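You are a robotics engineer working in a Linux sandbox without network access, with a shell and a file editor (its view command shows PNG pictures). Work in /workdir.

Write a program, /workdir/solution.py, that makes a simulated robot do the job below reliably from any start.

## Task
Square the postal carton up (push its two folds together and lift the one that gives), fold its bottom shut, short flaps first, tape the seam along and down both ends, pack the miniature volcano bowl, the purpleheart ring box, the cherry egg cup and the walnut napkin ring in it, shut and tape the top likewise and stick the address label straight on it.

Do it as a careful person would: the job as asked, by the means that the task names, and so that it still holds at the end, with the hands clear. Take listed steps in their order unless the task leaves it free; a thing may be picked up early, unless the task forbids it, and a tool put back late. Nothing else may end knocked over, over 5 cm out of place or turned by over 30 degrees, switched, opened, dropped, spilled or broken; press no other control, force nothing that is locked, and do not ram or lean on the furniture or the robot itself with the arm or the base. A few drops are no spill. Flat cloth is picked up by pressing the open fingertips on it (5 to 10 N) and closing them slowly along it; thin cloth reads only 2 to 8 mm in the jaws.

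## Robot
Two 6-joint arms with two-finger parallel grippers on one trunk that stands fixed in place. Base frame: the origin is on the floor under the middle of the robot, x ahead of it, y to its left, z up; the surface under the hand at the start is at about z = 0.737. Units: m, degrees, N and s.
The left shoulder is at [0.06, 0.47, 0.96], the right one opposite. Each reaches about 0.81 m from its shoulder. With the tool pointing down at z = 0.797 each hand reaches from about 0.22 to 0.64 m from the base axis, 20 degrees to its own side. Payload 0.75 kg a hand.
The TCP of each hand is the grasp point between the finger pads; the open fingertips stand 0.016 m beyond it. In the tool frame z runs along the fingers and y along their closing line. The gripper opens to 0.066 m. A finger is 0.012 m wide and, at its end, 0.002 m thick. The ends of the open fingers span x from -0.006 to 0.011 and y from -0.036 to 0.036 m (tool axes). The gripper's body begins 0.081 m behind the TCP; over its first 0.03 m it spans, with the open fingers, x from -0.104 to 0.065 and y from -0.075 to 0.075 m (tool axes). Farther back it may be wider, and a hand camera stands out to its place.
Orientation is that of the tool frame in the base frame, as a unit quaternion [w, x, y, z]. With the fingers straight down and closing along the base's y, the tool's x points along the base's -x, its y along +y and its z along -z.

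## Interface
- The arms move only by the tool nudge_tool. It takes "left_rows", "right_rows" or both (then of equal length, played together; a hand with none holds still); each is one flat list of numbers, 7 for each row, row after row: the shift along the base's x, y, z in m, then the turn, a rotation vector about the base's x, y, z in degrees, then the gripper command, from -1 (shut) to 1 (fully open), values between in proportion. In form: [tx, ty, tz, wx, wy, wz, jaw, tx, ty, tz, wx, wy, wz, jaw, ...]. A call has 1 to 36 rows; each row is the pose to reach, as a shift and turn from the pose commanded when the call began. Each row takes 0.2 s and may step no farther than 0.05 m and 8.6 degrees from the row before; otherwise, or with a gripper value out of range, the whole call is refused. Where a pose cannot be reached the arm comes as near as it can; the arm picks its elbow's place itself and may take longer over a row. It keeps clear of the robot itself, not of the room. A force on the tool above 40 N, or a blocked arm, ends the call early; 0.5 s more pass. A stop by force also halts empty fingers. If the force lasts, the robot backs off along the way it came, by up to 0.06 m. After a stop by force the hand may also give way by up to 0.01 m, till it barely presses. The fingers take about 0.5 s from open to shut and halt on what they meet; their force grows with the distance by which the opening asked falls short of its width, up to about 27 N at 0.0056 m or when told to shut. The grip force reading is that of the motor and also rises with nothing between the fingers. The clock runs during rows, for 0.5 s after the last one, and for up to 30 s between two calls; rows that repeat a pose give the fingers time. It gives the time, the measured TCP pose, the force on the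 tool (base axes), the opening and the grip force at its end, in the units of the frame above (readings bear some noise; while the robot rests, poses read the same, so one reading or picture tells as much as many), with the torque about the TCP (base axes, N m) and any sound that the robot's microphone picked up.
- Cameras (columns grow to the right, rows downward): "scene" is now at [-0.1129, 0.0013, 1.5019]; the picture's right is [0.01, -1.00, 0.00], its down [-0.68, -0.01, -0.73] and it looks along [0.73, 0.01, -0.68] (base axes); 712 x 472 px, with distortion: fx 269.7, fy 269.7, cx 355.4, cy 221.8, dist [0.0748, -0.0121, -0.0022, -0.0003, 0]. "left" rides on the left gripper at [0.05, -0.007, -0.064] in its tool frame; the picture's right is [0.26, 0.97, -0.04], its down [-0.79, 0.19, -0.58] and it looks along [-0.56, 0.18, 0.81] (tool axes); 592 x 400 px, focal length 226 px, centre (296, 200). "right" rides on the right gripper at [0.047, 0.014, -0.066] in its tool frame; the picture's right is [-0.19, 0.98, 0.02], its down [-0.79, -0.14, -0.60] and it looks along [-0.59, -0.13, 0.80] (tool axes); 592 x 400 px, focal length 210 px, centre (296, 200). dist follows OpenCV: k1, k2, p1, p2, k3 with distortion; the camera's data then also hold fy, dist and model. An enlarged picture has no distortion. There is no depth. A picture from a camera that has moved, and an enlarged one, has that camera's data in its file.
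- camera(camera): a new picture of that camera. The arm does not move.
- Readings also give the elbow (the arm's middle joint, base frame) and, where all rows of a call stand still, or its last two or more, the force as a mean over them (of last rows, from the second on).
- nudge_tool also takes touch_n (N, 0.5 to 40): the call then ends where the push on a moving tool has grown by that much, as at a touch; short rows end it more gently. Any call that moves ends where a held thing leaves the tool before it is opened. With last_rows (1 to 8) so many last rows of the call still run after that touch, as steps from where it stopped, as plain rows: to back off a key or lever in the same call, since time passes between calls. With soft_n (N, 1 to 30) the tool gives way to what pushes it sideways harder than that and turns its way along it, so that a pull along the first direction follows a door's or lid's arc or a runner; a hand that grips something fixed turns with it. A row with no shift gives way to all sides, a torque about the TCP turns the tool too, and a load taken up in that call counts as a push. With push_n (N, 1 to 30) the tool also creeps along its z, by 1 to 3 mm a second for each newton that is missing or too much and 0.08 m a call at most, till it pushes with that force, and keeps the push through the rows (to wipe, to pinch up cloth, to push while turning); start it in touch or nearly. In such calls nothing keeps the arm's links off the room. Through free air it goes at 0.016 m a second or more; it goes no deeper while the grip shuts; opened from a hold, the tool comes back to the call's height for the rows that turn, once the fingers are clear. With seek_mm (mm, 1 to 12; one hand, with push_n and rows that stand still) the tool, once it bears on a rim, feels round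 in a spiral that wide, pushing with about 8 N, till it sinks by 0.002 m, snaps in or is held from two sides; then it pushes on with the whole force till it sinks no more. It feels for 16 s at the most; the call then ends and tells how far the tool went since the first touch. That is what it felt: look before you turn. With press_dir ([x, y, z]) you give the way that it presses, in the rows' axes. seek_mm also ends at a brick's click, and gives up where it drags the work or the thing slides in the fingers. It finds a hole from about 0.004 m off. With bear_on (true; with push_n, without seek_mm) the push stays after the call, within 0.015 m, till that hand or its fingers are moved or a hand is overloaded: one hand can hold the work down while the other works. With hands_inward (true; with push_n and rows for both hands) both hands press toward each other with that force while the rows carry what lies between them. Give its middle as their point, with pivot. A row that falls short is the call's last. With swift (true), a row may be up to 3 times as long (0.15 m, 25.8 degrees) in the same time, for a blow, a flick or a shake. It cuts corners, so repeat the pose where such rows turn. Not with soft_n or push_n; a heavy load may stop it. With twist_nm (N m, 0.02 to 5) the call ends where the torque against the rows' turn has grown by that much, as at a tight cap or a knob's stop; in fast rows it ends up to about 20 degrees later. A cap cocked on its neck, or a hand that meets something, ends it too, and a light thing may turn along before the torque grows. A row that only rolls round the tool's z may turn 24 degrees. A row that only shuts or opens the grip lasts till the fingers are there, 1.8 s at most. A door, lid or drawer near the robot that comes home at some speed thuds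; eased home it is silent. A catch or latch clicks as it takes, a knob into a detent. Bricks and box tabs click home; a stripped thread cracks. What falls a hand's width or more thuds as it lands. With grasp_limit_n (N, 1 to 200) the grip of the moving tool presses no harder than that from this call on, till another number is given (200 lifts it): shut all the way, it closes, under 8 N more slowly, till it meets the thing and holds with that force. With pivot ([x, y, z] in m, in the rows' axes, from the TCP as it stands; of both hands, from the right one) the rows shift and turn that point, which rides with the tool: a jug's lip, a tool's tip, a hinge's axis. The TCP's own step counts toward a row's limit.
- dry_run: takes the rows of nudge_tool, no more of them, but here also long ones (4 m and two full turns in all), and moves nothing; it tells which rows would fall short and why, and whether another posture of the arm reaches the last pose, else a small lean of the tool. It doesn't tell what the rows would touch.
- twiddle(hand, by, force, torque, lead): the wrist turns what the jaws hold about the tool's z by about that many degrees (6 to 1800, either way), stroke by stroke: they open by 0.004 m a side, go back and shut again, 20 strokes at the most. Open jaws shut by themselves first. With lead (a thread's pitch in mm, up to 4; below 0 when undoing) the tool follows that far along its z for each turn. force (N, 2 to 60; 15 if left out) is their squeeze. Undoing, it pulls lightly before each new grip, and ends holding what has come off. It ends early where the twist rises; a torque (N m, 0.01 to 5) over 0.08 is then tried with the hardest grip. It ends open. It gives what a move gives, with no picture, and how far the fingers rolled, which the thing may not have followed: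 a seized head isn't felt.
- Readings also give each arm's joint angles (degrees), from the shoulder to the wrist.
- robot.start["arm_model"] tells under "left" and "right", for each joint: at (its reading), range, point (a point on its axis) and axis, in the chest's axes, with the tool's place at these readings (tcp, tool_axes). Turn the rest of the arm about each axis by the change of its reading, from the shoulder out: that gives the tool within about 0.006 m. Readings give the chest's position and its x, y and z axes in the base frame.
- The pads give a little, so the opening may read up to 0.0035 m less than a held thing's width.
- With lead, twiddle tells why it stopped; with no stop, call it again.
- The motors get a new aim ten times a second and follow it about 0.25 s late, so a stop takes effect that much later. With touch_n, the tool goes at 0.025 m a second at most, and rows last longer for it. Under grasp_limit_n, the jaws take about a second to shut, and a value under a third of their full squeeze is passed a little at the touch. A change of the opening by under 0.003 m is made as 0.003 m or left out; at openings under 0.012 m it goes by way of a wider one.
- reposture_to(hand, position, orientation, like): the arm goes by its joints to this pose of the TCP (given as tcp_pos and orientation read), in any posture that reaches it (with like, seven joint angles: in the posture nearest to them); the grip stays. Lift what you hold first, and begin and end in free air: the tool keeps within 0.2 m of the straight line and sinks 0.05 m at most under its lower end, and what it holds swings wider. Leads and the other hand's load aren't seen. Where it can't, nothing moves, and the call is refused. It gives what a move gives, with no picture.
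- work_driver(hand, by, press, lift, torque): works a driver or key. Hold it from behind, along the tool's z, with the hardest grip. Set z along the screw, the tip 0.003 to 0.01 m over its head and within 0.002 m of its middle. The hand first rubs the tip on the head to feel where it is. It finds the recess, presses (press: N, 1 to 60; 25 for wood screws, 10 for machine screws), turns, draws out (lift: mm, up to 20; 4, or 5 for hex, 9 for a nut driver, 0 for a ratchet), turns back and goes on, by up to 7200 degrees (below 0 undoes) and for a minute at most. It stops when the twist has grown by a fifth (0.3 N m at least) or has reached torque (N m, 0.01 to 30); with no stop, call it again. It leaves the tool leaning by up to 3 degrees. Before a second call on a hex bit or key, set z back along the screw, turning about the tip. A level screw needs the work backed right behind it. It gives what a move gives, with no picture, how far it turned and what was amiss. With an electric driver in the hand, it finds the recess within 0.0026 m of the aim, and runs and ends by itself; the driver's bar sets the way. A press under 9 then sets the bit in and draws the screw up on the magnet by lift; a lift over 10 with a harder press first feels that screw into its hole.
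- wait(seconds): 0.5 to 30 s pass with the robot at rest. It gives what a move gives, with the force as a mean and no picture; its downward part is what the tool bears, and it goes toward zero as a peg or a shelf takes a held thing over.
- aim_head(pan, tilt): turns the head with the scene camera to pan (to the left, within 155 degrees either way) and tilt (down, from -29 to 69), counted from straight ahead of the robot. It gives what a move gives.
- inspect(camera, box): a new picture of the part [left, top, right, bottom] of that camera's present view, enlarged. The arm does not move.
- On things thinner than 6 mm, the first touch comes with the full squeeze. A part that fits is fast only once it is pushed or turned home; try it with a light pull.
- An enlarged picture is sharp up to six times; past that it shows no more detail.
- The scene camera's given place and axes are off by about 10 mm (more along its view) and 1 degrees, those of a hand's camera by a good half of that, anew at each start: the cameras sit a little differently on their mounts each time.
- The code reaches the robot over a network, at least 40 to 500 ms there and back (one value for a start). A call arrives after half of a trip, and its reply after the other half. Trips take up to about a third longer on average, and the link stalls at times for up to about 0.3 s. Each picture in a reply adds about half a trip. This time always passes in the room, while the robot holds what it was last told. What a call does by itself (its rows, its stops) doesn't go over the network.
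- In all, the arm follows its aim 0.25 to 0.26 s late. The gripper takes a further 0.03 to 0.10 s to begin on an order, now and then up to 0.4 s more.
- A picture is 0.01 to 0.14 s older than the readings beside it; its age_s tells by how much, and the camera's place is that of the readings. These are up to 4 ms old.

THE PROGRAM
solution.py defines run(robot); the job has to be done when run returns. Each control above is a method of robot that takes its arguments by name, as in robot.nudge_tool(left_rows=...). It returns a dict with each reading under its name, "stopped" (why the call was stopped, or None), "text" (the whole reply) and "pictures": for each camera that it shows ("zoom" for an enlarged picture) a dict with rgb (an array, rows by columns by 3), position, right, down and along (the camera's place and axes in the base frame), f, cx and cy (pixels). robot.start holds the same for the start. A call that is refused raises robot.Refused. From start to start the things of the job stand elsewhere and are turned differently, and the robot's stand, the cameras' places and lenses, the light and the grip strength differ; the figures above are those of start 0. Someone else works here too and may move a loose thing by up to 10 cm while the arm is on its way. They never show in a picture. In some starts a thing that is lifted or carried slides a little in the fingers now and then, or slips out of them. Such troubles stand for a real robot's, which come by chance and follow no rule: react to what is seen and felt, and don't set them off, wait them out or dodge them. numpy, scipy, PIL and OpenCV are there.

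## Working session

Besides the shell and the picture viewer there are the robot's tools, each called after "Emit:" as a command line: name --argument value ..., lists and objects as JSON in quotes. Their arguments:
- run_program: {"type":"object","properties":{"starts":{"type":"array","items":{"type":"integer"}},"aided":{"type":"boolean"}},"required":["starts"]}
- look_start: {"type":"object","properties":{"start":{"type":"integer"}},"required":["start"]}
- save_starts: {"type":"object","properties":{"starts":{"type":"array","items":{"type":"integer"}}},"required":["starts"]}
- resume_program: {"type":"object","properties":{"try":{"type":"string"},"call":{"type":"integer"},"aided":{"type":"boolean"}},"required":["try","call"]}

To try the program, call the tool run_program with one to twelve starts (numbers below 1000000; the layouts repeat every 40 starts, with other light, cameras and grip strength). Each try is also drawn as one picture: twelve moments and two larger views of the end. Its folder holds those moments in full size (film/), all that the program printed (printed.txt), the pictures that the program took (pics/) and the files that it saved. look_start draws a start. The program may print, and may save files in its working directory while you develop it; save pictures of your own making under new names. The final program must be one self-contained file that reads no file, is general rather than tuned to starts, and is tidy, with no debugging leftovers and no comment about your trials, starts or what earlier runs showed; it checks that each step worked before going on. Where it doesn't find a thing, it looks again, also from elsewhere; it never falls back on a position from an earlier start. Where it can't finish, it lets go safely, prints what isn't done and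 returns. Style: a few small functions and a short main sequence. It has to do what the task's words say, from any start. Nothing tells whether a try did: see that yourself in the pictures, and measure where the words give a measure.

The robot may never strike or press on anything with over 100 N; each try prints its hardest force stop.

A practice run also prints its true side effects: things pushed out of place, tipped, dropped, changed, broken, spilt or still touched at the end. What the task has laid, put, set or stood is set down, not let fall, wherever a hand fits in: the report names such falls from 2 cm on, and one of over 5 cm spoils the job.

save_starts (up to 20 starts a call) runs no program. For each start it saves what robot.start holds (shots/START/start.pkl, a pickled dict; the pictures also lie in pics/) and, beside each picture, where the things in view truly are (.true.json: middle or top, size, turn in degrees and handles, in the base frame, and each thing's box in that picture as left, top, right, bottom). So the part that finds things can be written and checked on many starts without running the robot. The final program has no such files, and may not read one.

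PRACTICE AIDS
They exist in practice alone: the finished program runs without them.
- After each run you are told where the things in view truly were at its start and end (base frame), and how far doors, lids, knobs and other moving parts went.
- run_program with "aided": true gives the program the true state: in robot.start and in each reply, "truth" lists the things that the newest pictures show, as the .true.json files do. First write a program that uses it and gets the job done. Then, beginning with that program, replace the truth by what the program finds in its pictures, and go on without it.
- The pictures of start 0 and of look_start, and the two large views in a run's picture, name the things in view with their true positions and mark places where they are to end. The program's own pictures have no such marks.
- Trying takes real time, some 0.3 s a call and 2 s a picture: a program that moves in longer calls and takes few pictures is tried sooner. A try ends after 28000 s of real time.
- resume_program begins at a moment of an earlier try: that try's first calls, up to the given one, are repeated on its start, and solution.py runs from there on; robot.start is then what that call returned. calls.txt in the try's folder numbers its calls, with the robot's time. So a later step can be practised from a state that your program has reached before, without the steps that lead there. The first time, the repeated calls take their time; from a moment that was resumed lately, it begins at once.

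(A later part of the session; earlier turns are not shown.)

```bash
cd /workdir && cat src/c_vision.py src/d_things.py
```

```text
class View:
    """A camera, set right by a shift and a turn. Pixels are complex numbers: column + 1j * row."""

    def __init__(self, picture, error):
        self.f, self.middle, self.size = picture["f"], picture["cx"] + 1j * picture["cy"], np.array(picture["rgb"].shape[1::-1])
        self.given = picture["position"], np.column_stack([picture[k] for k in ("right", "down", "along")])
        self.correct(error)

    def correct(self, error):
        self.error, self.eye, self.axes = error, self.given[0] + error[:3], Rot.from_rotvec(error[3:]).as_matrix() @ self.given[1]
        return self

    def pixel(self, points):
        d = (points - self.eye) @ self.axes
        return self.middle + self.f * (d[..., 0] + 1j * d[..., 1]) / np.maximum(d[..., 2], 0.01)


class Shot(View):
    """A picture with its tones (brightness, redness, yellowness) and the doubled directions of its edges."""

    def __init__(self, picture, error):
        super().__init__(picture, error)
        self.rgb = picture["rgb"]  # dbg
        light = np.log(cv2.GaussianBlur(np.float32(picture["rgb"]), (0, 0), 1) + 8)
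        self.tone = light @ np.float32([[1 / 3, 1, 0.5], [1 / 3, -1, 0.5], [1 / 3, 0, -1]])
        edges = (cv2.Sobel(self.tone, -1, 1, 0) + 1j * cv2.Sobel(self.tone, -1, 0, 1)) ** 2
        edges = (edges / (np.median(np.abs(edges), (0, 1)) + 1e-6)).sum(-1)
        self.edges = np.float32(np.dstack([edges.real, edges.imag]) / (np.abs(edges) + 30)[..., None])

    def blank(self, parts):
        """Drop the edges that belong to a known thing."""
        pixels = self.pixel(corners(parts))
        hull = cv2.convexHull(np.int32(np.c_[pixels.real, pixels.imag].round()))
        cv2.polylines(cv2.fillConvexPoly(self.edges, hull, 0), [hull], True, 0, 4)

    def matcher(self, parts, blur, hiders=()):
        """A function that tells, for sets of these parts' corners, how well their outline lies on the picture's edges."""
        a, b, t = outline(parts, self, max(3, 1.5 * blur), hiders)
        field = cv2.GaussianBlur(self.edges, (0, 0), blur)

        def match(points):
            pixels = np.complex64(self.pixel(points))
            d = pixels[:, b] - pixels[:, a] + np.float32(1e-6)
            return -(sample(field, pixels[:, a] + t * d).view(np.complex64)[..., 0] * d.conj() / d).real.mean(-1)
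        return match if len(t) else lambda points: np.zeros(len(points))

    def match(self, parts, blur=1, hiders=()):
        return self.matcher(parts, blur, hiders)(corners(parts)[None])[0]


def sample(image, pixels):
    return cv2.remap(image, np.float32(pixels.real), np.float32(pixels.imag), cv2.INTER_LINEAR)


def block(centre, edges):
    """A part is a convex body between two rings of corners. This one has three edge vectors."""
    return centre + np.array([[(-1, -1, s), (1, -1, s), (1, 1, s), (-1, 1, s)] for s in (-1, 1)]) @ np.array(edges) / 2


def turned(*profiles, at=(0, 0, 0)):
    """Round upright parts, each from the radius and height of its lower and its upper rim."""
    ring = np.array([heading(a) for a in range(0, 360, 15)])
    return [at + np.array([r0 * ring + h0 * Z, r1 * ring + h1 * Z]) for r0, h0, r1, h1 in profiles]


def corners(parts):
    return np.concatenate(parts, None).reshape(-1, 3)


def hidden(points, eye, part):
    planes = ConvexHull(part.reshape(-1, 3)).equations
    near, far = (p @ planes[:, :3].T + planes[:, 3] + 1e-4 for p in (eye, points))
    t = near / (near - far + 1e-12)
    return np.where(near > far, t, 0).max(-1) < np.minimum(np.where(near < far, t, 1).min(-1), 1)


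def outline(parts, view, spacing, hiders):
    """Points on the visible edges of parts, each as the numbers of two corners and its share of the way between them."""
    points, lines, first = corners(parts), [], 0
    for low, high in parts:
        k = np.arange(len(low))
        facing = (np.cross(np.roll(low, -1, 0) - low, high - low) * (view.eye - low)).sum(-1) > 0
        sides, rim = k[(facing != np.roll(facing, 1)) | (len(k) == 4)], np.c_[k, np.roll(k, -1)]
        lines.append(first + np.vstack([rim, rim + len(k), np.c_[sides, sides + len(k)]]))
        first += 2 * len(k)
    lines = np.vstack(lines)
    ends = np.r_[0, np.cumsum(np.abs(np.diff(view.pixel(points)[lines])))]
    t, line = np.modf(np.interp(np.arange(0.5, ends[-1], spacing), ends, range(len(ends))))
    a, b = lines[line.astype(int)].T
    points = points[a] + t[:, None] * (points[b] - points[a])
    seen = ~np.any([hidden(points, view.eye, part) for part in (*parts, *hiders)], 0)
    return a[seen], b[seen], np.float32(t[seen])


def fit(shot, model, guess, spread, blurs=(8, 4, 2, 1), hiders=()):
    """The best match of a model with a picture, and the model's numbers for it, about so far from a guess."""
    best, scatter, random = np.array(guess, float), 0, np.random.default_rng(0)
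    for blur in blurs:
        parts = model(*best)
        match, points = shot.matcher(parts, blur, hiders), corners(parts)
        slopes = np.array([corners(model(*best + step)) - points for step in np.diag(spread) / 20]) * 20
        mean, scatter = np.zeros(len(best)), scatter + np.eye(len(best)) * (blur / blurs[0]) ** 2
        for _ in range(4):
            trials = random.multivariate_normal(mean, scatter, 100 * len(best))
            doubt = 0.002 / blur * ((trials + (best - guess) / spread) ** 2).sum(1)
            elite = trials[np.argsort(doubt - match(points + np.tensordot(trials, slopes, 1)))[:6 * len(best)]]
            mean, scatter = elite.mean(0), 1.5 * np.cov(elite.T)
        best += mean * spread
    return shot.match(model(*best), 1, hiders), best


def best_of(scored):
    return max(scored, key=lambda pair: pair[0])


def search(shot, thing, area, turns):
    """The best match of a thing anywhere in an area, turned by up to so many degrees either way, and the thing there."""
    size = norm(corners(thing.shape(*thing.place[3:]))[:, :2], axis=1).max()
    grain, found = 0.002 + size / 70, []
    tiles = np.ceil(np.ptp(area, axis=1) / (0.12 + 1.3 * size)).astype(int)
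    tile, blur, stride = np.ptp(area, axis=1) / tiles, grain * shot.f / norm(shot.eye - (*np.mean(area, 1), thing.table)), 200 * grain / size
    shifts = np.array(list(product(*(np.arange(-side / 2, side / 2, 1.4 * grain) for side in tile), [0])))
    for i, j, yaw in product(*map(range, tiles), np.arange(-turns, turns + 1, stride)):
        place = np.r_[np.min(area, 1) + tile * (i + 0.5, j + 0.5), thing.place[2] + yaw, thing.place[3:]]
        parts = thing.model(*place)
        matches = shot.matcher(parts, blur)(corners(parts) + shifts[:, None])
        place[:2] += shifts[matches.argmax(), :2]
        found.append((matches.max(), *place))
    spread = (grain, grain, stride / 2, *thing.spread[3:])
    match, place = best_of(fit(shot, thing.model, guess[1:], spread, (blur, (blur + 1) / 2, 1)) for guess in sorted(found)[-5:])
    return match, thing._replace(place=place)


LONG, SHORT, WALL, FLAP, BOARD = 0.21, 0.15, 0.101, 0.075, 0.004
LYING, UPRIGHT, ON_END = np.eye(3), turn(X, 90), turn(Y, 90) @ turn(X, 90)
LABEL, FEEDER = np.array([0.114, 0.076, 0.0003]), 0.075
CUP, RING, CASE, BOWL = ITEMS = "egg cup", "napkin ring", "ring box", "volcano bowl"
Kind = namedtuple("Kind", "area turns parts_mm")
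KINDS = {
    "carton": Kind(((0.24, 0.62), (-0.38, 0.02)), 90, None),
    "tape gun": Kind(((0.3, 0.64), (-0.64, -0.22)), 90, [
        *turned((54, 5, 54, 53), (37, 52, 37, 53.2), (14, 53, 14, 58), at=(37, 9, 0)), *turned((12, 5, 12, 55), at=(140, -50, 0)),
        block((107, -11.7, 29), [(46, -87.5, 0), (0.3, 0, 0), (0, 0, 48)]), block((-89, -17, 29), np.diag((128, 20, 27)))]),
    "label feeder": Kind(((0.42, 0.68), (-0.12, 0.36)), 70, [
        block(1000 * FEEDER * Z, np.diag(1000 * LABEL)), block((31, 0, 36), np.diag((108, 119, 72)))]),
    "screw rack": Kind(((0.32, 0.6), (0.1, 0.5)), 90, [
        block((0, 0, 14), np.diag((240, 60, 28))), block((100, 0, 102), np.diag((14, 70, 14)))]),
    CUP: Kind(((0.22, 0.68), (-0.2, 0.4)), 0, turned((19, 0, 19, 1.5), (19.5, 22, 23, 40.5), (20.5, 39, 20.5, 40.7))),
    RING: Kind(((0.22, 0.68), (-0.2, 0.4)), 0, turned((23, 0, 24.5, 8.5), (24, 24, 23.5, 31), (17, 30, 17, 31.2))),
    CASE: Kind(((0.22, 0.68), (-0.2, 0.4)), 0, turned((22.5, 0, 22.5, 28.5), (6, 37, 6, 37.5))),
    BOWL: Kind(((0.22, 0.68), (-0.2, 0.4)), 90, [turned((12, 0, 21, 12))[0] * (1.3, 1, 1), *turned((13, 12.2, 4.5, 21))])}


def rigid_shape(name, size=1.0):
    return [part * size / 1000 for part in KINDS[name].parts_mm]


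def carton_shape(stance, base, angle, *flaps):
    """Each wall with its two flaps. The carton's own axes run along its front wall, toward the flaps that move, and to the back."""
    end, parts = slope(X, angle), []
    for k, (along, middle) in enumerate(((X, -SHORT * end), (end, LONG * X), (-X, SHORT * end), (-end, -LONG * X))):
        out = np.cross(Y, along)
        middle, (length, height) = (middle + BOARD * out) / 2, (SHORT, WALL - 2 * BOARD) if k % 2 else (LONG, WALL)
        parts.append(block(middle, (length * along, height * Y, BOARD * out)))
        for side, fold in ((Y, np.radians(flaps[k])), (-Y, np.radians(base))):
            flap = side * np.cos(fold) - out * np.sin(fold)
            parts.append(block(middle + (height * side + FLAP * flap) / 2, ((length - 0.006) * along, FLAP * flap, BOARD * np.cross(along, flap))))
    parts = np.array(parts) @ stance.T
    return parts - parts[..., 2].min() * Z


class Thing(namedtuple("Thing", "shape table place spread")):
    """Something on the table. Its place is x, y, yaw and the numbers of its shape; each is unsure by its spread."""

    def model(self, x, y, yaw, *own):
        R = turn(Z, yaw)
        return [part @ R.T + (x, y, self.table) for part in self.shape(*own)]

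    parts = property(lambda self: self.model(*self.place))
    solid = property(lambda self: bounds(self.parts, self.place[2]))
    pose = property(lambda self: Pose(np.array([*self.place[:2], self.table]), turn(Z, self.place[2])))


class Carton(namedtuple("Carton", "centre yaw angle stance flaps base", defaults=(2, LYING, (0, 0, 0, 0), 0))):
    """The angle is that of its walls. Upright, its flaps are the left, far, right and near one; base is the fold of those below."""
    axes = property(lambda self: turn(Z, self.yaw) @ self.stance)
    seam = property(lambda self: heading(self.yaw))
    left = property(lambda self: heading(self.yaw + 90))
    rim = property(lambda self: self.centre + (WALL / 2 - 0.003) * Z)
    lid = property(lambda self: self.centre + (WALL + BOARD) / 2 * Z)


PARK = Pose(np.array([0.3, 0.45, 1.03]), DOWN), Pose(np.array([0.4, -0.45, 1.12]), DOWN)


class Worker(Rig):
    """The robot with what it has seen."""

    def __init__(self, robot):
        super().__init__(robot)
        self.table, self.things, self.matches, self.carton = 0.74, {}, {}, None
        self.call("aim_head", pan=-10, tilt=52)
        self.head = self.view("scene")

    def view(self, camera):
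        return View(self.call("camera", camera=camera)["pictures"][camera], np.zeros(6))

    def look(self, points, border, camera="scene"):
        """An enlarged picture of some points, with a border in metres."""
        view = self.head if camera == "scene" else self.view(camera)
        pixels = view.pixel(np.reshape(points, (-1, 1, 3)) + border * np.vstack([view.axes.T, -view.axes.T]))
        box = np.clip([(pixels.real.min(), pixels.imag.min()), (pixels.real.max(), pixels.imag.max())], 0, view.size - 1)
        return Shot(self.call("inspect", camera=camera, box=[int(v) for v in box.flat])["pictures"]["zoom"], view.error)

    def look_for(self, name, points, border, camera="scene"):
        shot = self.look(points, border, camera)
        for other in self.things.keys() - {name} if name in ITEMS else ():
            shot.blank(self.things[other].parts)
        return shot

    def look_closely(self, name, guesses):
        shot = self.look_for(name, np.vstack([corners(guess.parts) for guess in guesses]), 0.07 if name in ITEMS else 0.04)
        match, place, guess = best_of((*fit(shot, guess.model, guess.place, guess.spread), guess) for guess in guesses)
        if name == "carton" and guess.spread[-1] > 1:
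            for k in range(4, 8):
                place[k] = max((place[k], *range(-20, 111, 10)), key=lambda fold: shot.match(
                    guess.model(*place[:k], fold, *place[k + 1:]), 3) - abs(fold - place[k]) / 20000)
            match, place = fit(shot, guess.model, place, np.divide(guess.spread, 2), (4, 2, 1))
        return match, guess._replace(place=place)

    def see(self, name, guesses=None):
        """Look at a thing where it should be; failing that, search for it with the head and then with a hand's camera."""
        guesses, (area, turns, _) = guesses or [self.things[name]], KINDS[name]
        match, thing = self.look_closely(name, guesses) if name in self.matches else (0, None)
        if match <= 0.72 * self.matches.get(name, 0):
            side, ground = "left" if sum(area[1]) > 0 else "right", list(product(*area, [self.table]))
            for camera in ("scene", side):
                self.swing(*PARK)
                if camera == side:
                    self.swing(**{side: Pose(np.array([0.28, 0.2 * SIDE[side], 1.1]), DOWN)})
                shot = self.look_for(name, ground, 0.04 if name in ITEMS else 0.13, camera)
                self.swing(*PARK)
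                match, thing = self.look_closely(name, [best_of(search(shot, guess, area, turns) for guess in guesses)[1]])
                if match > (0.17 if name == "carton" else 0.28):
                    break
            else:
                raise Failed(f"the {name} was not found")
        seen(self, name, thing, match)  # dbg
        self.things[name], self.matches[name] = thing, match
        return thing

    def solids(self, *without):
        """The table, its untidy back and left end, and the things seen on it, as blocks."""
        found = [Solid(np.zeros(3), X, (2, 2), 0.0, self.table - 0.01), Solid(np.array([0.89, 0, 0]), X, (0.2, 1), 0.0, 1.01)]
        for name in self.things.keys() - set(without):
            thing = self.things[name]
            found += [thing.solid] if name in (*ITEMS, "carton") else [bounds([part], thing.place[2]) for part in thing.parts]
            if name == "screw rack":
                found.append(Solid(thing.pose.p + 0.17 * thing.pose.R[:, 1], thing.pose.R[:, 0], (0.2, 0.12), 0.0, self.table + 0.07))
        return found


def lying(fold, yaw, angle=2):
    """The carton lying on its front wall, with its left fold at a point of the table."""
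    return Carton(fold + (LONG * heading(yaw) + SHORT * slope(heading(yaw), angle)) / 2 + BOARD * Z, yaw, angle)


def left_fold(carton):
    return carton.centre - lying(np.zeros(3), carton.yaw, carton.angle).centre


def see_carton(g, *cartons):
    """Look which of these states the carton is in, and just how."""
    thing = g.see("carton", [Thing(partial(carton_shape, c.stance, c.base), g.table, (*c.centre[:2], c.yaw, c.angle, *c.flaps),
                                   (0.012, 0.012, 5, min(5, c.angle / 3), *4 * [6 if c.axes[2, 1] > 0.5 else 0.01])) for c in cartons])
    _, _, yaw, angle, *flaps = thing.place
    g.carton = Carton(corners(thing.parts[::3]).mean(0), yaw, max(angle, 1), thing.shape.args[0], flaps, thing.shape.args[1])
    return g.carton


def sight_fingertips(g, arm, point):
    """Show the shut fingers at a point: the picture, where their tips are in it, and where they are read to be."""
    pose = tip_at(np.array(point), tool_axes(slope(-SIDE[arm.side] * Y, -50), -Z), SHUT)
    g.swing(**{arm.side: above(pose)})
    before = g.look(point, 0.06)
    g.move(**{arm.side: pose}, free=True)
    shot = g.look(point, 0.06)
    change = shot.tone - before.tone
    changed = cv2.morphologyEx(np.uint8(norm(change - np.median(change, (0, 1)), axis=-1) > 0.25), cv2.MORPH_OPEN, np.ones((5, 5)))
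    rows, columns = np.nonzero(changed)
    pixels = columns + 1j * rows
    ahead = (pixels / (shot.pixel(arm.tip) - shot.pixel(arm.p))).real
    return shot, pixels[ahead > ahead.max() - 0.2].mean(), arm.tip - 0.001 * arm.R[:, 2]


def calibrate(g):
    """Set the head's camera right by the fingertips of both hands."""
    sights = []
    for arm, points in ((g.left, ((0.3, 0.18, 0.9), (0.42, 0, 0.88), (0.3, -0.03, 0.87), (0.27, 0, 0.98))),
                        (g.right, ((0.32, -0.33, 0.87), (0.42, -0.18, 0.87), (0.3, -0.05, 0.87), (0.27, -0.15, 0.98)))):
        g.swing(*PARK)
        sights += [sight_fingertips(g, arm, point) for point in points]

    def misses(error):
        d = np.array([(shot.correct(error).pixel(tip) - pixel) / shot.f for shot, pixel, tip in sights])
        return np.r_[d.real / 0.003, d.imag / 0.003, error / 0.02]
    g.head.correct(least_squares(misses, np.zeros(6), loss="soft_l1", x_scale=0.01).x)
    log('calib', fmt(g.head.error * 1000), '|', fmt(misses(g.head.error)[:16] * 2.3))  # dbg


def survey(g):
    """Find the table's height by a touch on the flat carton, and then every thing."""
    calibrate(g)
    flat = see_carton(g, Carton(np.zeros(3), -90), Carton(np.zeros(3), 90))
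    touch = tip_at(flat.centre + 0.03 * Z, tool_axes(slope(heading(40), -80), -X), SHUT)
    g.swing(right=above(touch, 0.04))
    g.move(right=touch, free=True)
    feel_down(g, g.right, 0.05)
    g.table = g.right.tip[2] - 0.0132
    g.swing(*(pose._replace(jaw=OPEN) for pose in PARK))
    see_carton(g, flat)
    for name in list(KINDS)[1:]:
        own = (1,) if name in ITEMS else ()
        g.see(name, [Thing(partial(rigid_shape, name), g.table, (0, 0, 0, *own), (0.005, 0.005, 5, *np.multiply(own, 0.04)))])
```

```bash
cd /workdir && cat dev/steps.py dev/steps2.py
```

```text
LONG, SHORT, WALL, FLAP, BOARD = 0.21, 0.15, 0.101, 0.075, 0.004
BENCH, SEAM = np.array([0.40, -0.125, 0]), -18
Carton = namedtuple("Carton", "centre axes angle")


def both(g, pairs, **options):
    g.move(*map(list, zip(*pairs)), **options)


def bearing(v):
    return np.degrees(np.arctan2(v[1], v[0]))


def slope(u, degrees):
    """The direction that rises from a level one by so many degrees."""
    return np.cos(np.radians(degrees)) * u + np.sin(np.radians(degrees)) * Z


def grips(item, leans=range(-45, 46, 15)):
    """Poses in which the open fingers stand on either side of an item, each with its lean."""
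    yaws = range(0, 360, 15) if item.half[0] == 0 else (-15, 0, 15, 165, 180, 195)
    point = item.centre + max(0.007, (item.top - item.centre[2]) * 0.35) * Z
    return [(tip_at(point, turn(Z, bearing(item.along) + yaw) @ turn(Y, lean) @ DOWN, OPEN), abs(lean))
            for yaw in yaws for lean in leans]


def above(pose, height=0.08):
    return shifted(pose, height * Z)._replace(push=NO_PUSH)


def pick(g, arm, grip, height=0.08):
    g.swing(**{arm.side: above(grip, height)})
    g.move(**{arm.side: above(grip, 0.04)}, free=True)
    g.move(**{arm.side: [grip, grip._replace(jaw=SHUT)]}, step=0.012, hold=3, grasp_limit_n=15)
    held = arm.gap > 0.025
    g.move(**{arm.side: above(grip, height)._replace(jaw=SHUT if held else OPEN)}, step=0.018)
    return held and arm.gap > 0.025


def put(g, arm, pose):
    g.move(**{arm.side: above(pose, 0.025)._replace(jaw=SHUT)}, step=0.02, free=True)
    g.move(**{arm.side: [pose._replace(jaw=SHUT), pose]}, step=0.008, hold=3, grasp_limit_n=200)
    g.move(**{arm.side: above(pose)}, step=0.015)


def set_aside(g, item, spots, solids):
    """With the left hand, take an item to the nearest good one of these spots on the table."""
    def score(pose):
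        return min(ease(g.left, [pose, above(pose)], solids), 0.7)
    grip, _ = max(grips(item), key=lambda c: score(c[0]) - c[1] / 150)
    place = max((moved(grip, turn(Z, yaw), item.centre, spot) for spot in spots for yaw in range(-90, 91, 30)),
                key=lambda pose: score(pose) - norm(pose.p - grip.p) - norm(pose.R - grip.R) / 30)
    print('aside', item.centre, place.p, score(grip), score(place))
    if pick(g, g.left, grip):
        g.swing(above(place)._replace(jaw=SHUT))
        put(g, g.left, place)


def lying(fold, yaw, angle=2):
    """The carton lying on its front wall, with its left fold at a point of the table."""
    u = heading(yaw)
    return Carton(fold + (LONG * u + SHORT * slope(u, angle)) / 2 + BOARD * Z, axes(u), angle)


def end_wall(carton):
    """From the front wall to the back wall along an end wall."""
    return carton.axes @ slope(X, carton.angle) * SHORT


def diagonal(carton):
    """From the left fold to the right one."""
    return LONG * carton.axes[:, 0] + end_wall(carton)


def footprint(flat):
    return Solid(flat.centre, flat.axes[:, 0], ((LONG + SHORT) / 2, WALL / 2 + FLAP), 0.0, flat.centre[2] + 0.007)


def slide_way(flat, to, count=6):
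    """The flat carton on its way to another place; it shifts early and turns late."""
    return [Carton(flat.centre + t * (2 - t) * (to.centre - flat.centre), blend(flat.axes, to.axes, t * t), flat.angle)
            for t in np.linspace(0, 1, count)]


def on_top(flat, left, force=0.0, up=0.0):
    """Fingertips on top of the flat carton, toward its two folds."""
    top, u = flat.centre + (0.007 + up) * Z, flat.axes[:, 0]
    return (tip_at(top - 0.14 * u, tool_axes(left, -Z), -0.4, -force * Z),
            tip_at(top + 0.06 * u, tool_axes(-Z, heading(-150)), -0.4, -force * Z))


def feel_down(g, arm):
    """Lower a hand bit by bit until it bears on something; gives how far it went."""
    before, start = arm.force[2], arm.goal.p[2]
    while arm.force[2] < max(before, 0) + 5 and arm.goal.p[2] > start - 0.02:
        g.move(**{arm.side: shifted(arm.goal, -0.0025 * Z)})
    return start - arm.goal.p[2]


def slide(g, flat, to):
    """Press on the flat carton with both hands and slide it to another place."""
    way = slide_way(flat, to, 9)
    left = max((slope(heading(yaw), -pitch) for pitch in (75, 60, 45) for yaw in (-100, -85, -30, -15)),
               key=lambda left: ease(g.left, [on_top(t, left)[0] for t in way]))
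    g.swing(*on_top(flat, left, up=0.08))
    both(g, [on_top(flat, left, up=0.02)], free=True)
    both(g, [on_top(t, left, 5, -0.003) for t in way], step=0.008)
    both(g, [on_top(to, left), on_top(to, left, up=0.08)])


def on_folds(carton, angle, force=0.0, out=0.0, up=(0, 0), tilt=11):
    """The corner of one left finger in the left fold, the flanks of the right fingers on the right fold.

    That finger stands on the table, so its tilt sets its corner to the crease's height. From square on,
    the right hand bears down so that the table alone holds the carton."""
    u, v, _ = carton.axes.T
    left = carton.centre - diagonal(carton) / 2 - BOARD * Z
    right = left + LONG * u + SHORT * slope(u, angle)
    t = np.interp(angle, (15, 70), (0, 1))
    R = turn(Z, 55 * max(0, 1 - 1.7 * t)) @ turn(v, (tilt - 44) * t * t - tilt) @ turn(u, -32 * (1 - t * t)) @ tool_axes(-Z, -u)
    return (finger_at(left - (0.008 + out) * u + (0.002 + 0.003 * t + up[0]) * Z, R, v, force * (0.5 - 0.4 * t) * u),
            tip_at(right + (0.008 + 0.012 * t + out) * u + (up[1] - 0.004 - 0.004 * t) * Z, turn(v, -26 * t) @ tool_axes(-Z, u), 0.3,
                   -force * slope(u, np.interp(angle, (0, 80, 92, 110), (0, 32, 72, 85)))))


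def strength(point):
    """How hard the right arm can push sideways at a point before it counts as blocked."""
    return min(27, 0.052 * STIFFNESS[0] / norm(point[:2] - (0.06, -0.47)) ** 2)


def square_up(g, carton, tilt, over):
    """Push the folds together and lift the right one, which gives, so far over that the walls spring back to square."""
    def go(*steps):
        both(g, [on_folds(carton, max(angle, carton.angle), force, out, up, tilt) for angle, force, out in steps], step=0.008, swing=5)

    def go_right(*steps):
        g.move(right=[on_folds(carton, angle, force, 0, up)[1] for angle, force in steps], step=0.006)
    g.swing(*on_folds(carton, carton.angle, 0, 0.008, (0.08, 0.08), tilt))
    both(g, [on_folds(carton, carton.angle, 0, 0.008, (z, z), tilt) for z in (0.02, 0.008)], free=True)
    up = 0.008 - feel_down(g, g.left), 0
    if carton.angle < 4:
        feel_down(g, g.right)
        up = up[0], g.right.p[2] + 0.003 - on_folds(carton, carton.angle)[1].p[2]
    go((0, 0, 0.008), (0, 8, 0))
    span = norm(g.left.tip - g.right.tip)
    for force in (13, 18, 21, 23, 25, 27) if carton.angle < 4 else (14,):
        go((8, force, 0))
        if norm(g.right.sent.p - g.right.p) > 0.053 or norm(g.right.force) > 23:
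            break
    print('up', up, 'most', force, 'span', span); tell(g, ('left wall',))
    go((12, force - 2, 0), (17, 18, 0), (24, 13, 0), (40, 7, 0))
    print('span', norm(g.left.tip - g.right.tip)); tell(g, ('left wall',))
    if norm(g.left.tip - g.right.tip) > span + 0.012:
        go((20, 6, 0), (0, 4, 0), (0, 0, 0.005))
        raise Failed("the carton did not open")
    go((55, 5, 0), (70, 4, 0), (80, 4, 0), (92, 10, 0))
    errs(g); look(g)
    g.move([above(shifted(g.left.goal, -0.01 * carton.axes[:, 0]), 0.06), above(shifted(g.left.goal, -0.15 * carton.axes[:, 0]), 0.16)])
    errs(g); look(g)
    go_right(*((angle, 9) for angle in np.linspace(100, over, 5)))
    g.call("wait", seconds=10); errs(g); look(g)
    go_right((125, 5), (110, 3), (100, 0))
    g.move(right=above(shifted(g.right.goal, 0.04 * carton.axes[:, 0])), step=0.015)


def squaring_place(g, flat, fixed, items):
    """The place for squaring that the hands reach well and that asks for the least moving about."""
    def score(to):
        hands = [on_folds(to, 2, out=0.008), on_folds(to, 45), on_folds(to, 90), (on_folds(to, 90)[0], on_folds(to, 142)[1])]
        room = min(ease(arm, poses, fixed) for arm, poses in zip((g.left, g.right), zip(*hands)))
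        if room < 0:
            return room - 9
        gaps = [min(gap(footprint(t), solid) for solid in [PLATFORM, *fixed]) for t in slide_way(flat, to)]
        return (min(room, 0.6) + 50 * min(0, min(gaps) - min(gaps[0], 0.015), *(leaning_room(to, solid) for solid in fixed))
                + strength(hands[0][1].p) / 20 - 0.15 * sum(hinders(item, flat, to) for item in items) - 0.1 * (to is not flat)
                - norm(to.centre - flat.centre) - norm(to.axes - flat.axes) / 5)
    return max([flat] + [Carton(np.array([x, y, flat.centre[2]]), axes(heading(yaw)), flat.angle)
                         for x in np.arange(0.36, 0.45, 0.02) for y in np.arange(-0.26, -0.05, 0.02)
                         for yaw in (bearing(flat.axes[:, 0]), -90, -75, -60)], key=score)


def leaning_room(flat, solid):
    """How far a block is from the left wall when that leans out past square."""
    reach = min(0.125, 1.35 * (solid.top - flat.centre[2] + 0.012))
    return gap(solid, footprint(flat._replace(centre=flat.centre - reach * flat.axes[:, 0]))) - 0.008


def hinders(item, flat, to):
    """Whether an item stands in the way of sliding the carton to a place and squaring it there."""
    return (min(clearance(on_folds(to, angle, out=0.015)[0], [item]) for angle in (2, 45, 90)) < 0.008 or leaning_room(to, item) < 0
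            or to is not flat and min(gap(item, footprint(t)) for t in slide_way(flat, to)[1:]) < 0.008)


def bench_place(table, fixed):
    """Where the carton stands for folding, taping and packing."""
    places = [Solid(BENCH + [x, y, table], heading(SEAM), (LONG / 2 + BOARD, SHORT / 2 + BOARD), 0.0, table + WALL + FLAP)
              for x in (0, -0.01, -0.02) for y in np.arange(-0.04, 0.05, 0.01)]
    return max(places, key=lambda place: 2 * min(0.035, *(gap(place, solid) for solid in fixed)) - norm((place.centre - BENCH)[:2]))


def on_end(foot, yaw, angle=90):
    """The carton standing on its top flaps."""
    return Carton(foot + (FLAP + WALL / 2) * Z, axes(heading(yaw)) @ turn(X, -90), angle)


def stand(g, carton, to):
    """Take the open carton by a long bottom flap and stand it at another place."""
    u, v, w = carton.axes.T
    hinge = carton.centre + (end_wall(carton) + BOARD * w) / 2 - (WALL / 2 + BOARD) * v

    def way(bend, yaw):
        grip = tip_at(hinge - 0.038 * v, turn(w, yaw) @ tool_axes(v, u), SHUT)
        bent, edge = moved(grip, turn(u, -bend), hinge, hinge), hinge - FLAP * v
        around = moved(grip, turn(u, -bend), edge, edge + min(bend, 25) * 0.0006 * w)._replace(jaw=OPEN)
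        return [shifted(around, -0.06 * around.R[:, 2]), around, bent, moved(grip, to.axes @ carton.axes.T, carton.centre, to.centre)]
    bend, yaw = max(product(range(0, 41, 5), (-20, 0, 20, 40)), key=lambda c: min(ease(g.right, way(*c)), 0.8) - c[0] / 200 - c[1] / 1000)
    near, around, bent, last = way(bend, yaw)
    print('stand', bend, yaw, ease(g.right, way(bend, yaw)))
    g.swing(right=above(near, 0.05))
    g.move(right=near, free=True)
    g.move(right=around, step=0.015)
    errs(g); look(g)
    g.move(right=bent, step=0.015, hold=1)
    errs(g); look(g)
    hanging = moved(last, turn(Z, bearing(u) - bearing(to.axes[:, 0])), last.p, [*(bent.p + last.p)[:2] / 2, last.p[2] + 0.07])
    g.move(right=[above(bent, 0.04), hanging, above(last, 0.07), above(last, 0.015)], step=0.02, free=True)
    errs(g); look(g)
    g.move(right=[last, last._replace(jaw=0)], step=0.008, hold=2)
    g.move(right=above(g.right.goal))


def on_flap(hinge, inward, angle, radius, force):
    """A point on the outside of a flap that is folded in by an angle, and the push that folds it on."""
    along, push = slope(inward, 90 - angle), slope(inward, -angle)
    return hinge + radius * along - BOARD * push, force * push


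def on_short_flaps(rim, seam, angle, radius, force=0.0, gap=0.066):
    """One finger of each hand on a short flap; the other comes down outside the end wall."""
    poses = []
    for s in (1, -1):
        side = s * np.cross(Z, seam)
        point, push = on_flap(rim - s * LONG / 2 * seam - 0.012 * side, s * seam, angle, radius, force)
        poses.append(finger_at(point, tool_axes(slope(-side, -64), side), s * seam, push, gap))
    return poses


def fold_short_flaps(g, rim, seam):
    """Fold both short flaps in so far that they spring back to level."""
    def go(*steps, **options):
        both(g, [on_short_flaps(rim, seam, *step) for step in steps], **options)
    g.swing(*on_short_flaps(rim, seam, -15, 0.1))
    go((-25, 0.06), free=True)
    go((0, 0.055, 1), (20, 0.052, 4), (45, 0.05, 5), (70, 0.046, 5), (95, 0.042, 5), step=0.007); errs(g); look(g, ('flap', 'postal'))
    go((125, 0.042, 5), (138, 0.044, 5, 0.052), (146, 0.045, 3, 0.036), (156, 0.046, 0, 0.024), step=0.007, hold=3)
    g.call("wait", seconds=7); errs(g); look(g, ('flap', 'postal')); print(g.left.gap, g.right.gap)
    go((125, 0.044, 0), (90, 0.044), (15, 0.075), step=0.015)
    both(g, [[shifted(arm.goal, SIDE[arm.side] * out * np.cross(Z, seam) + 0.035 * Z) for arm in (g.left, g.right)] for out in (0.04, 0.16)])


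def on_long_flaps(rim, seam, angle, radius, force=0.0):
    """Both open fingers of each hand on a long flap."""
    poses = []
    for inward in (np.cross(seam, Z), np.cross(Z, seam)):
        point, push = on_flap(rim - SHORT / 2 * inward + BOARD * Z - 0.025 * seam, inward, angle, radius, force)
        poses.append(tip_at(point, tool_axes(slope(inward, -32), -Z), OPEN, push))
    return poses


def fold_long_flaps(g, rim, seam):
    """Fold both long flaps in, which also turns the box to suit the hands."""
    def go(seam, *steps, **options):
        both(g, [on_long_flaps(rim, seam, *step) for step in steps], **options)
    g.swing(*on_long_flaps(rim, seam, -45, 0.13))
    go(seam, (-45, 0.065), free=True)
    go(seam, (-25, 0.06), (-5, 0.06), step=0.007)
    go(heading(SEAM), (0, 0.058, 3), (20, 0.058, 6), (45, 0.058, 6), (70, 0.056, 6), (90, 0.052, 7), step=0.007)
    g.call("wait", seconds=6); errs(g); look(g, ('flap', 'postal'))
    go(heading(SEAM), (70, 0.056), (20, 0.07), (-45, 0.13), step=0.015)


def on_lid(lid, seam, along, across, force=0.0):
    """Both left fingers on the shut flaps, so far toward the robot and to the right."""
    right = np.cross(seam, Z)
    return tip_at(lid - along * seam + across * right + 0.004 * Z, tool_axes(slope(right, -30), -Z), 0.6, -force * Z)


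def hold_flaps(g, lid, seam):
    """Lay the left fingers across both long flaps, at the near end of the seam."""
    g.swing(above(on_lid(lid, seam, 0.065, 0.03), 0.085))
    g.move(above(on_lid(lid, seam, 0.065, 0.03), 0.06), free=True)
    g.move([above(on_lid(lid, seam, 0.065, 0.03, 3), 0.035), on_lid(lid, seam, 0.065, 0.014, 8), on_lid(lid, seam, 0.065, 0.014, 12)], step=0.008)


def hold_box(g, lid, seam):
    """Move the left fingers to the left flap, clear of the tape."""
    g.move([above(g.left.goal, 0.02), above(on_lid(lid, seam, 0.015, -0.056), 0.02)], step=0.015, free=True)
    g.move([on_lid(lid, seam, 0.015, -0.056), on_lid(lid, seam, 0.015, -0.056, 12)], step=0.008)


Frame = namedtuple("Frame", "p R")
ROLLER, NOSE, GRIP = np.array([[0.141, -0.05, 0.029], [0.153, -0.05, 0], [-0.05, -0.017, 0.023]])
GUN = Tool(np.array([0.144, 0.033, 0.137]), np.array([0.085, -0.02, 0.085]), 4.4)


def on_gun(gun, droop, slip=0.0):
    """The right hand on the handle of the tape gun, which has its nose on the table and droops by an angle."""
    nose = gun.p + gun.R @ NOSE
    point = nose + gun.R @ turn(Y, droop) @ (GRIP - slip * X - NOSE)
    return Pose(point, tool_axes(-Z, gun.R[:, 0]), SHUT)


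def wrist_within(pose, sign):
    """The pose with the wrist rolled one way round, and short of its stop."""
    q = joints("right", pose.p, pose.R)
    q[6] = sign * min(sign * q[6] % 360, 173)
    return pose._replace(R=tool_pose("right", q)[1])


def gun_way(gun, slip=0.0):
    first = on_gun(gun, 0)
    sign = np.sign(joints("right", first.p, first.R)[6])
    way = [wrist_within(on_gun(gun, droop, slip), sign) for droop in (0, 12, 24, 36, 48)]
    return way + [shifted(way[-1], 0.04 * Z), way[0]._replace(p=way[0].p + 0.3 * Z)]


CARRY = Pose(np.array([0.4, -0.45, 1.12]), DOWN, SHUT)


def take_gun(g, gun):
    way = gun_way(gun)
    g.swing(right=CARRY._replace(jaw=OPEN))
    g.swing(right=above(way[0], 0.15)._replace(jaw=OPEN))
    g.move(right=above(way[0], 0.045)._replace(jaw=0.6), free=True)
    g.move(right=[way[0]._replace(jaw=0.6), way[0]], step=0.012, hold=3, grasp_limit_n=10)
    print('gap', g.right.gap)
    g.right.tool = GUN
    g.move(right=way[1:6], step=0.015, hold=5)
    g.move(right=way[5:], step=0.02, grasp_limit_n=200)
    g.swing(right=CARRY)


def put_gun(g, gun):
    way = gun_way(gun, 0.012)[::-1]
    g.move(right=CARRY)
    g.swing(right=way[0])
    g.move(right=way[1:3], step=0.02)
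    g.right.tool = FINGERS
    g.move(right=way[3:], step=0.012, grasp_limit_n=10); errs(g); snap(g, gun.p, .2, ('gun',))
    g.move(right=way[-1]._replace(jaw=0.6), hold=2, grasp_limit_n=200)
    g.move(right=above(g.right.goal, 0.15))
    g.swing(right=CARRY._replace(jaw=OPEN))


class Taping:
    """Steers the roller of the held gun by sight. Places are (toward the robot, right, up) from the middle of the lid."""

    def __init__(self, g, held, lid, seam):
        self.g, self.held, self.lid, self.seam, self.fix = g, held, lid, seam, np.zeros(3)

    def pose(self, place, tilt, push=NO_PUSH):
        B = axes(-self.seam)
        R = B @ turn(Y, tilt) @ np.column_stack([-Z, -X, Y]) @ turn(Y, max(0, tilt - 10) / 12) @ self.held.R.T
        return Pose(self.lid + B @ (place + self.fix) - R @ (self.held.p + self.held.R @ ROLLER), R, SHUT, B @ push)

    def go(self, *steps, step=0.006):
        self.g.move(right=[self.pose(*s) for s in steps], step=step)

    def correct(self, place, normal=NO_PUSH, gain=1.0):
        """Look how far the roller is from a place, and allow for that from now on."""
        arm, B = self.g.right, axes(-self.seam)
        self.lid, self.seam, roller = see_roller(self.g, self.held, self.lid, self.seam)
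        lag = (arm.p - arm.goal.p + (arm.R - arm.goal.R) @ GUN.tip) @ B
        miss = (roller - self.lid) @ axes(-self.seam) - place
        self.fix += gain * (normal * ((lag + miss) @ normal) - miss)
        print('    miss', fmt(miss * 1000), 'lag', fmt(lag * 1000), 'fix', fmt(self.fix * 1000))
        return miss

    def set_on(self, place, tilt, normal, force):
        """Press the roller on the box at a place, with its middle on the seam."""
        for _ in range(3):
            self.go((place + 0.012 * normal, tilt), step=0.015)
            if norm(self.correct(place + 0.012 * normal)) < 0.004:
                break
        for _ in range(3):
            self.go((place + 0.008 * normal, tilt), (place, tilt), (place, tilt, -force * normal))
            if abs(self.correct(place, normal)[1]) < 0.004:
                break
            self.g.move(right=shifted(self.g.right.goal, axes(-self.seam) @ normal * 0.012)._replace(push=NO_PUSH))

    def roll(self, start, end, tilt, normal, force, stride):
        push = force * (0.3 * unit(end - start) - normal)
        for place in np.linspace(start, end, int(np.ceil(norm(end - start) / stride)) + 1)[1:]:
            self.g.move(right=[self.g.right.goal._replace(push=axes(-self.seam) @ push), self.pose(place, tilt, push)], step=0.005)
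            self.correct(place, normal, 0.7)


def tape(g, held, lid, seam):
    """Roll tape up the far end, along the seam and down the near end, and cut it there."""
    def at(along, height):
        return np.array([along, 0, height])
    t, end = Taping(g, held, lid, seam), LONG / 2 + BOARD + 0.012
    t.go((at(-0.14, 0.01) + 0.14 * Y, 6), (at(-0.145, -0.02), 6), step=0.02)
    t.set_on(at(-end, -0.06), 6, -X, 4.5)
    t.roll(at(-end, -0.06), at(-end, -0.006), 6, -X, 4.5, 0.02)
    t.go((at(-end - 0.01, 0), 6), (at(-end - 0.01, 0.024), 6))
    t.set_on(at(-0.1, 0.012), 6, Z, 9)
    t.roll(at(-0.1, 0.012), at(0, 0.012), 3, Z, 9, 0.026)
    hold_box(g, t.lid, t.seam); errs(g)
    t.correct(at(0, 0.012), Z)
    t.roll(at(0, 0.012), at(0.102, 0.012), 6, Z, 9, 0.035)
    t.go((at(0.102, 0.024), 15), (at(0.105, 0.026), 62), (at(end + 0.012, 0.024), 62), step=0.012)
    t.set_on(at(end, -0.01), 62, X, 6)
    t.roll(at(end, -0.01), at(end, -0.06), 62, X, 6, 0.02)
    for tilt in (44, 37, 30):
        t.go((at(end, -0.06), tilt, -3 * X)); t.correct(at(end, -0.06), X, 0.7)
    t.go((at(0.16, -0.05), 30), (at(0.16, 0.08), 30), step=0.015)


def on_walls(point, seam, roll, force=0.0, out=0.0, pitch=7):
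    """The open fingers of both hands on the long walls; they grip only when nearly square to them."""
    left = np.cross(Z, seam)
    return [tip_at(point + s * (SHORT / 2 + BOARD + out) * left, tool_axes(slope(-s * left, -pitch), slope(-seam, 18 - roll)), 0.6, -s * force * left)
            for s in (1, -1)]


def tip_over(g, foot, seam, half, ahead, to):
    """Squeeze the box, so far ahead of its middle, and tip it onto the face that is toward the robot."""
    point, height, way = foot + ahead * seam + 0.13 * Z, half + ahead, []
    for t in np.linspace(0, 1, 10):
        place = (1 - t) * (foot + ahead * seam) + t * to + (0.018 + slope(X, 90 * t) @ (0.13, 0, height)) * Z
        way.append(on_walls(place, unit((1 - t) * seam + t * heading(SEAM)), 90 * t, 8))
    g.swing(*on_walls(point + 0.06 * Z, seam, 0, 0, 0.06, 20))
    both(g, [on_walls(point, seam, 0, 0, 0.015)], free=True)
    both(g, [on_walls(point, seam, 0), on_walls(point, seam, 0, 8)], step=0.008)
    both(g, way + [on_walls(to + height * Z, heading(SEAM), 90, force) for force in (8, 0)], step=0.012, swing=5); errs(g); look(g)
    both(g, [on_walls(to + (height + up) * Z, heading(SEAM), 90, 0, out, pitch) for up, out, pitch in ((0.005, 0.015, 10), (0.1, 0.06, 20))])


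def in_long_flaps(rim, seam, angle, radius, force=0.0):
    """One finger of each hand on the inside of a long flap."""
    poses = []
    for inward, pitch in ((np.cross(seam, Z), 55), (np.cross(Z, seam), 75)):
        point, push = on_flap(rim - SHORT / 2 * inward + BOARD * Z, inward, angle, radius, 1)
        poses.append(finger_at(point + BOARD * push, tool_axes(slope(seam, -pitch), -seam), inward, -force * push))
    return poses


def spread(g, rim, seam):
    """Bend the long flaps outward to make room for the hand."""
    def go(*steps, **options):
        both(g, [in_long_flaps(rim, seam, *step) for step in steps], **options)
    g.swing(*in_long_flaps(rim, seam, 0, 0.12))
    go((10, 0.09), (20, 0.055), free=True)
    go((0, 0.052, 1), (-20, 0.052, 5), (-38, 0.052, 5), step=0.007)
    g.call("wait", seconds=5); errs(g); look(g, ('flap', 'postal'))
    go((-30, 0.055), (0, 0.08), (0, 0.12))
```

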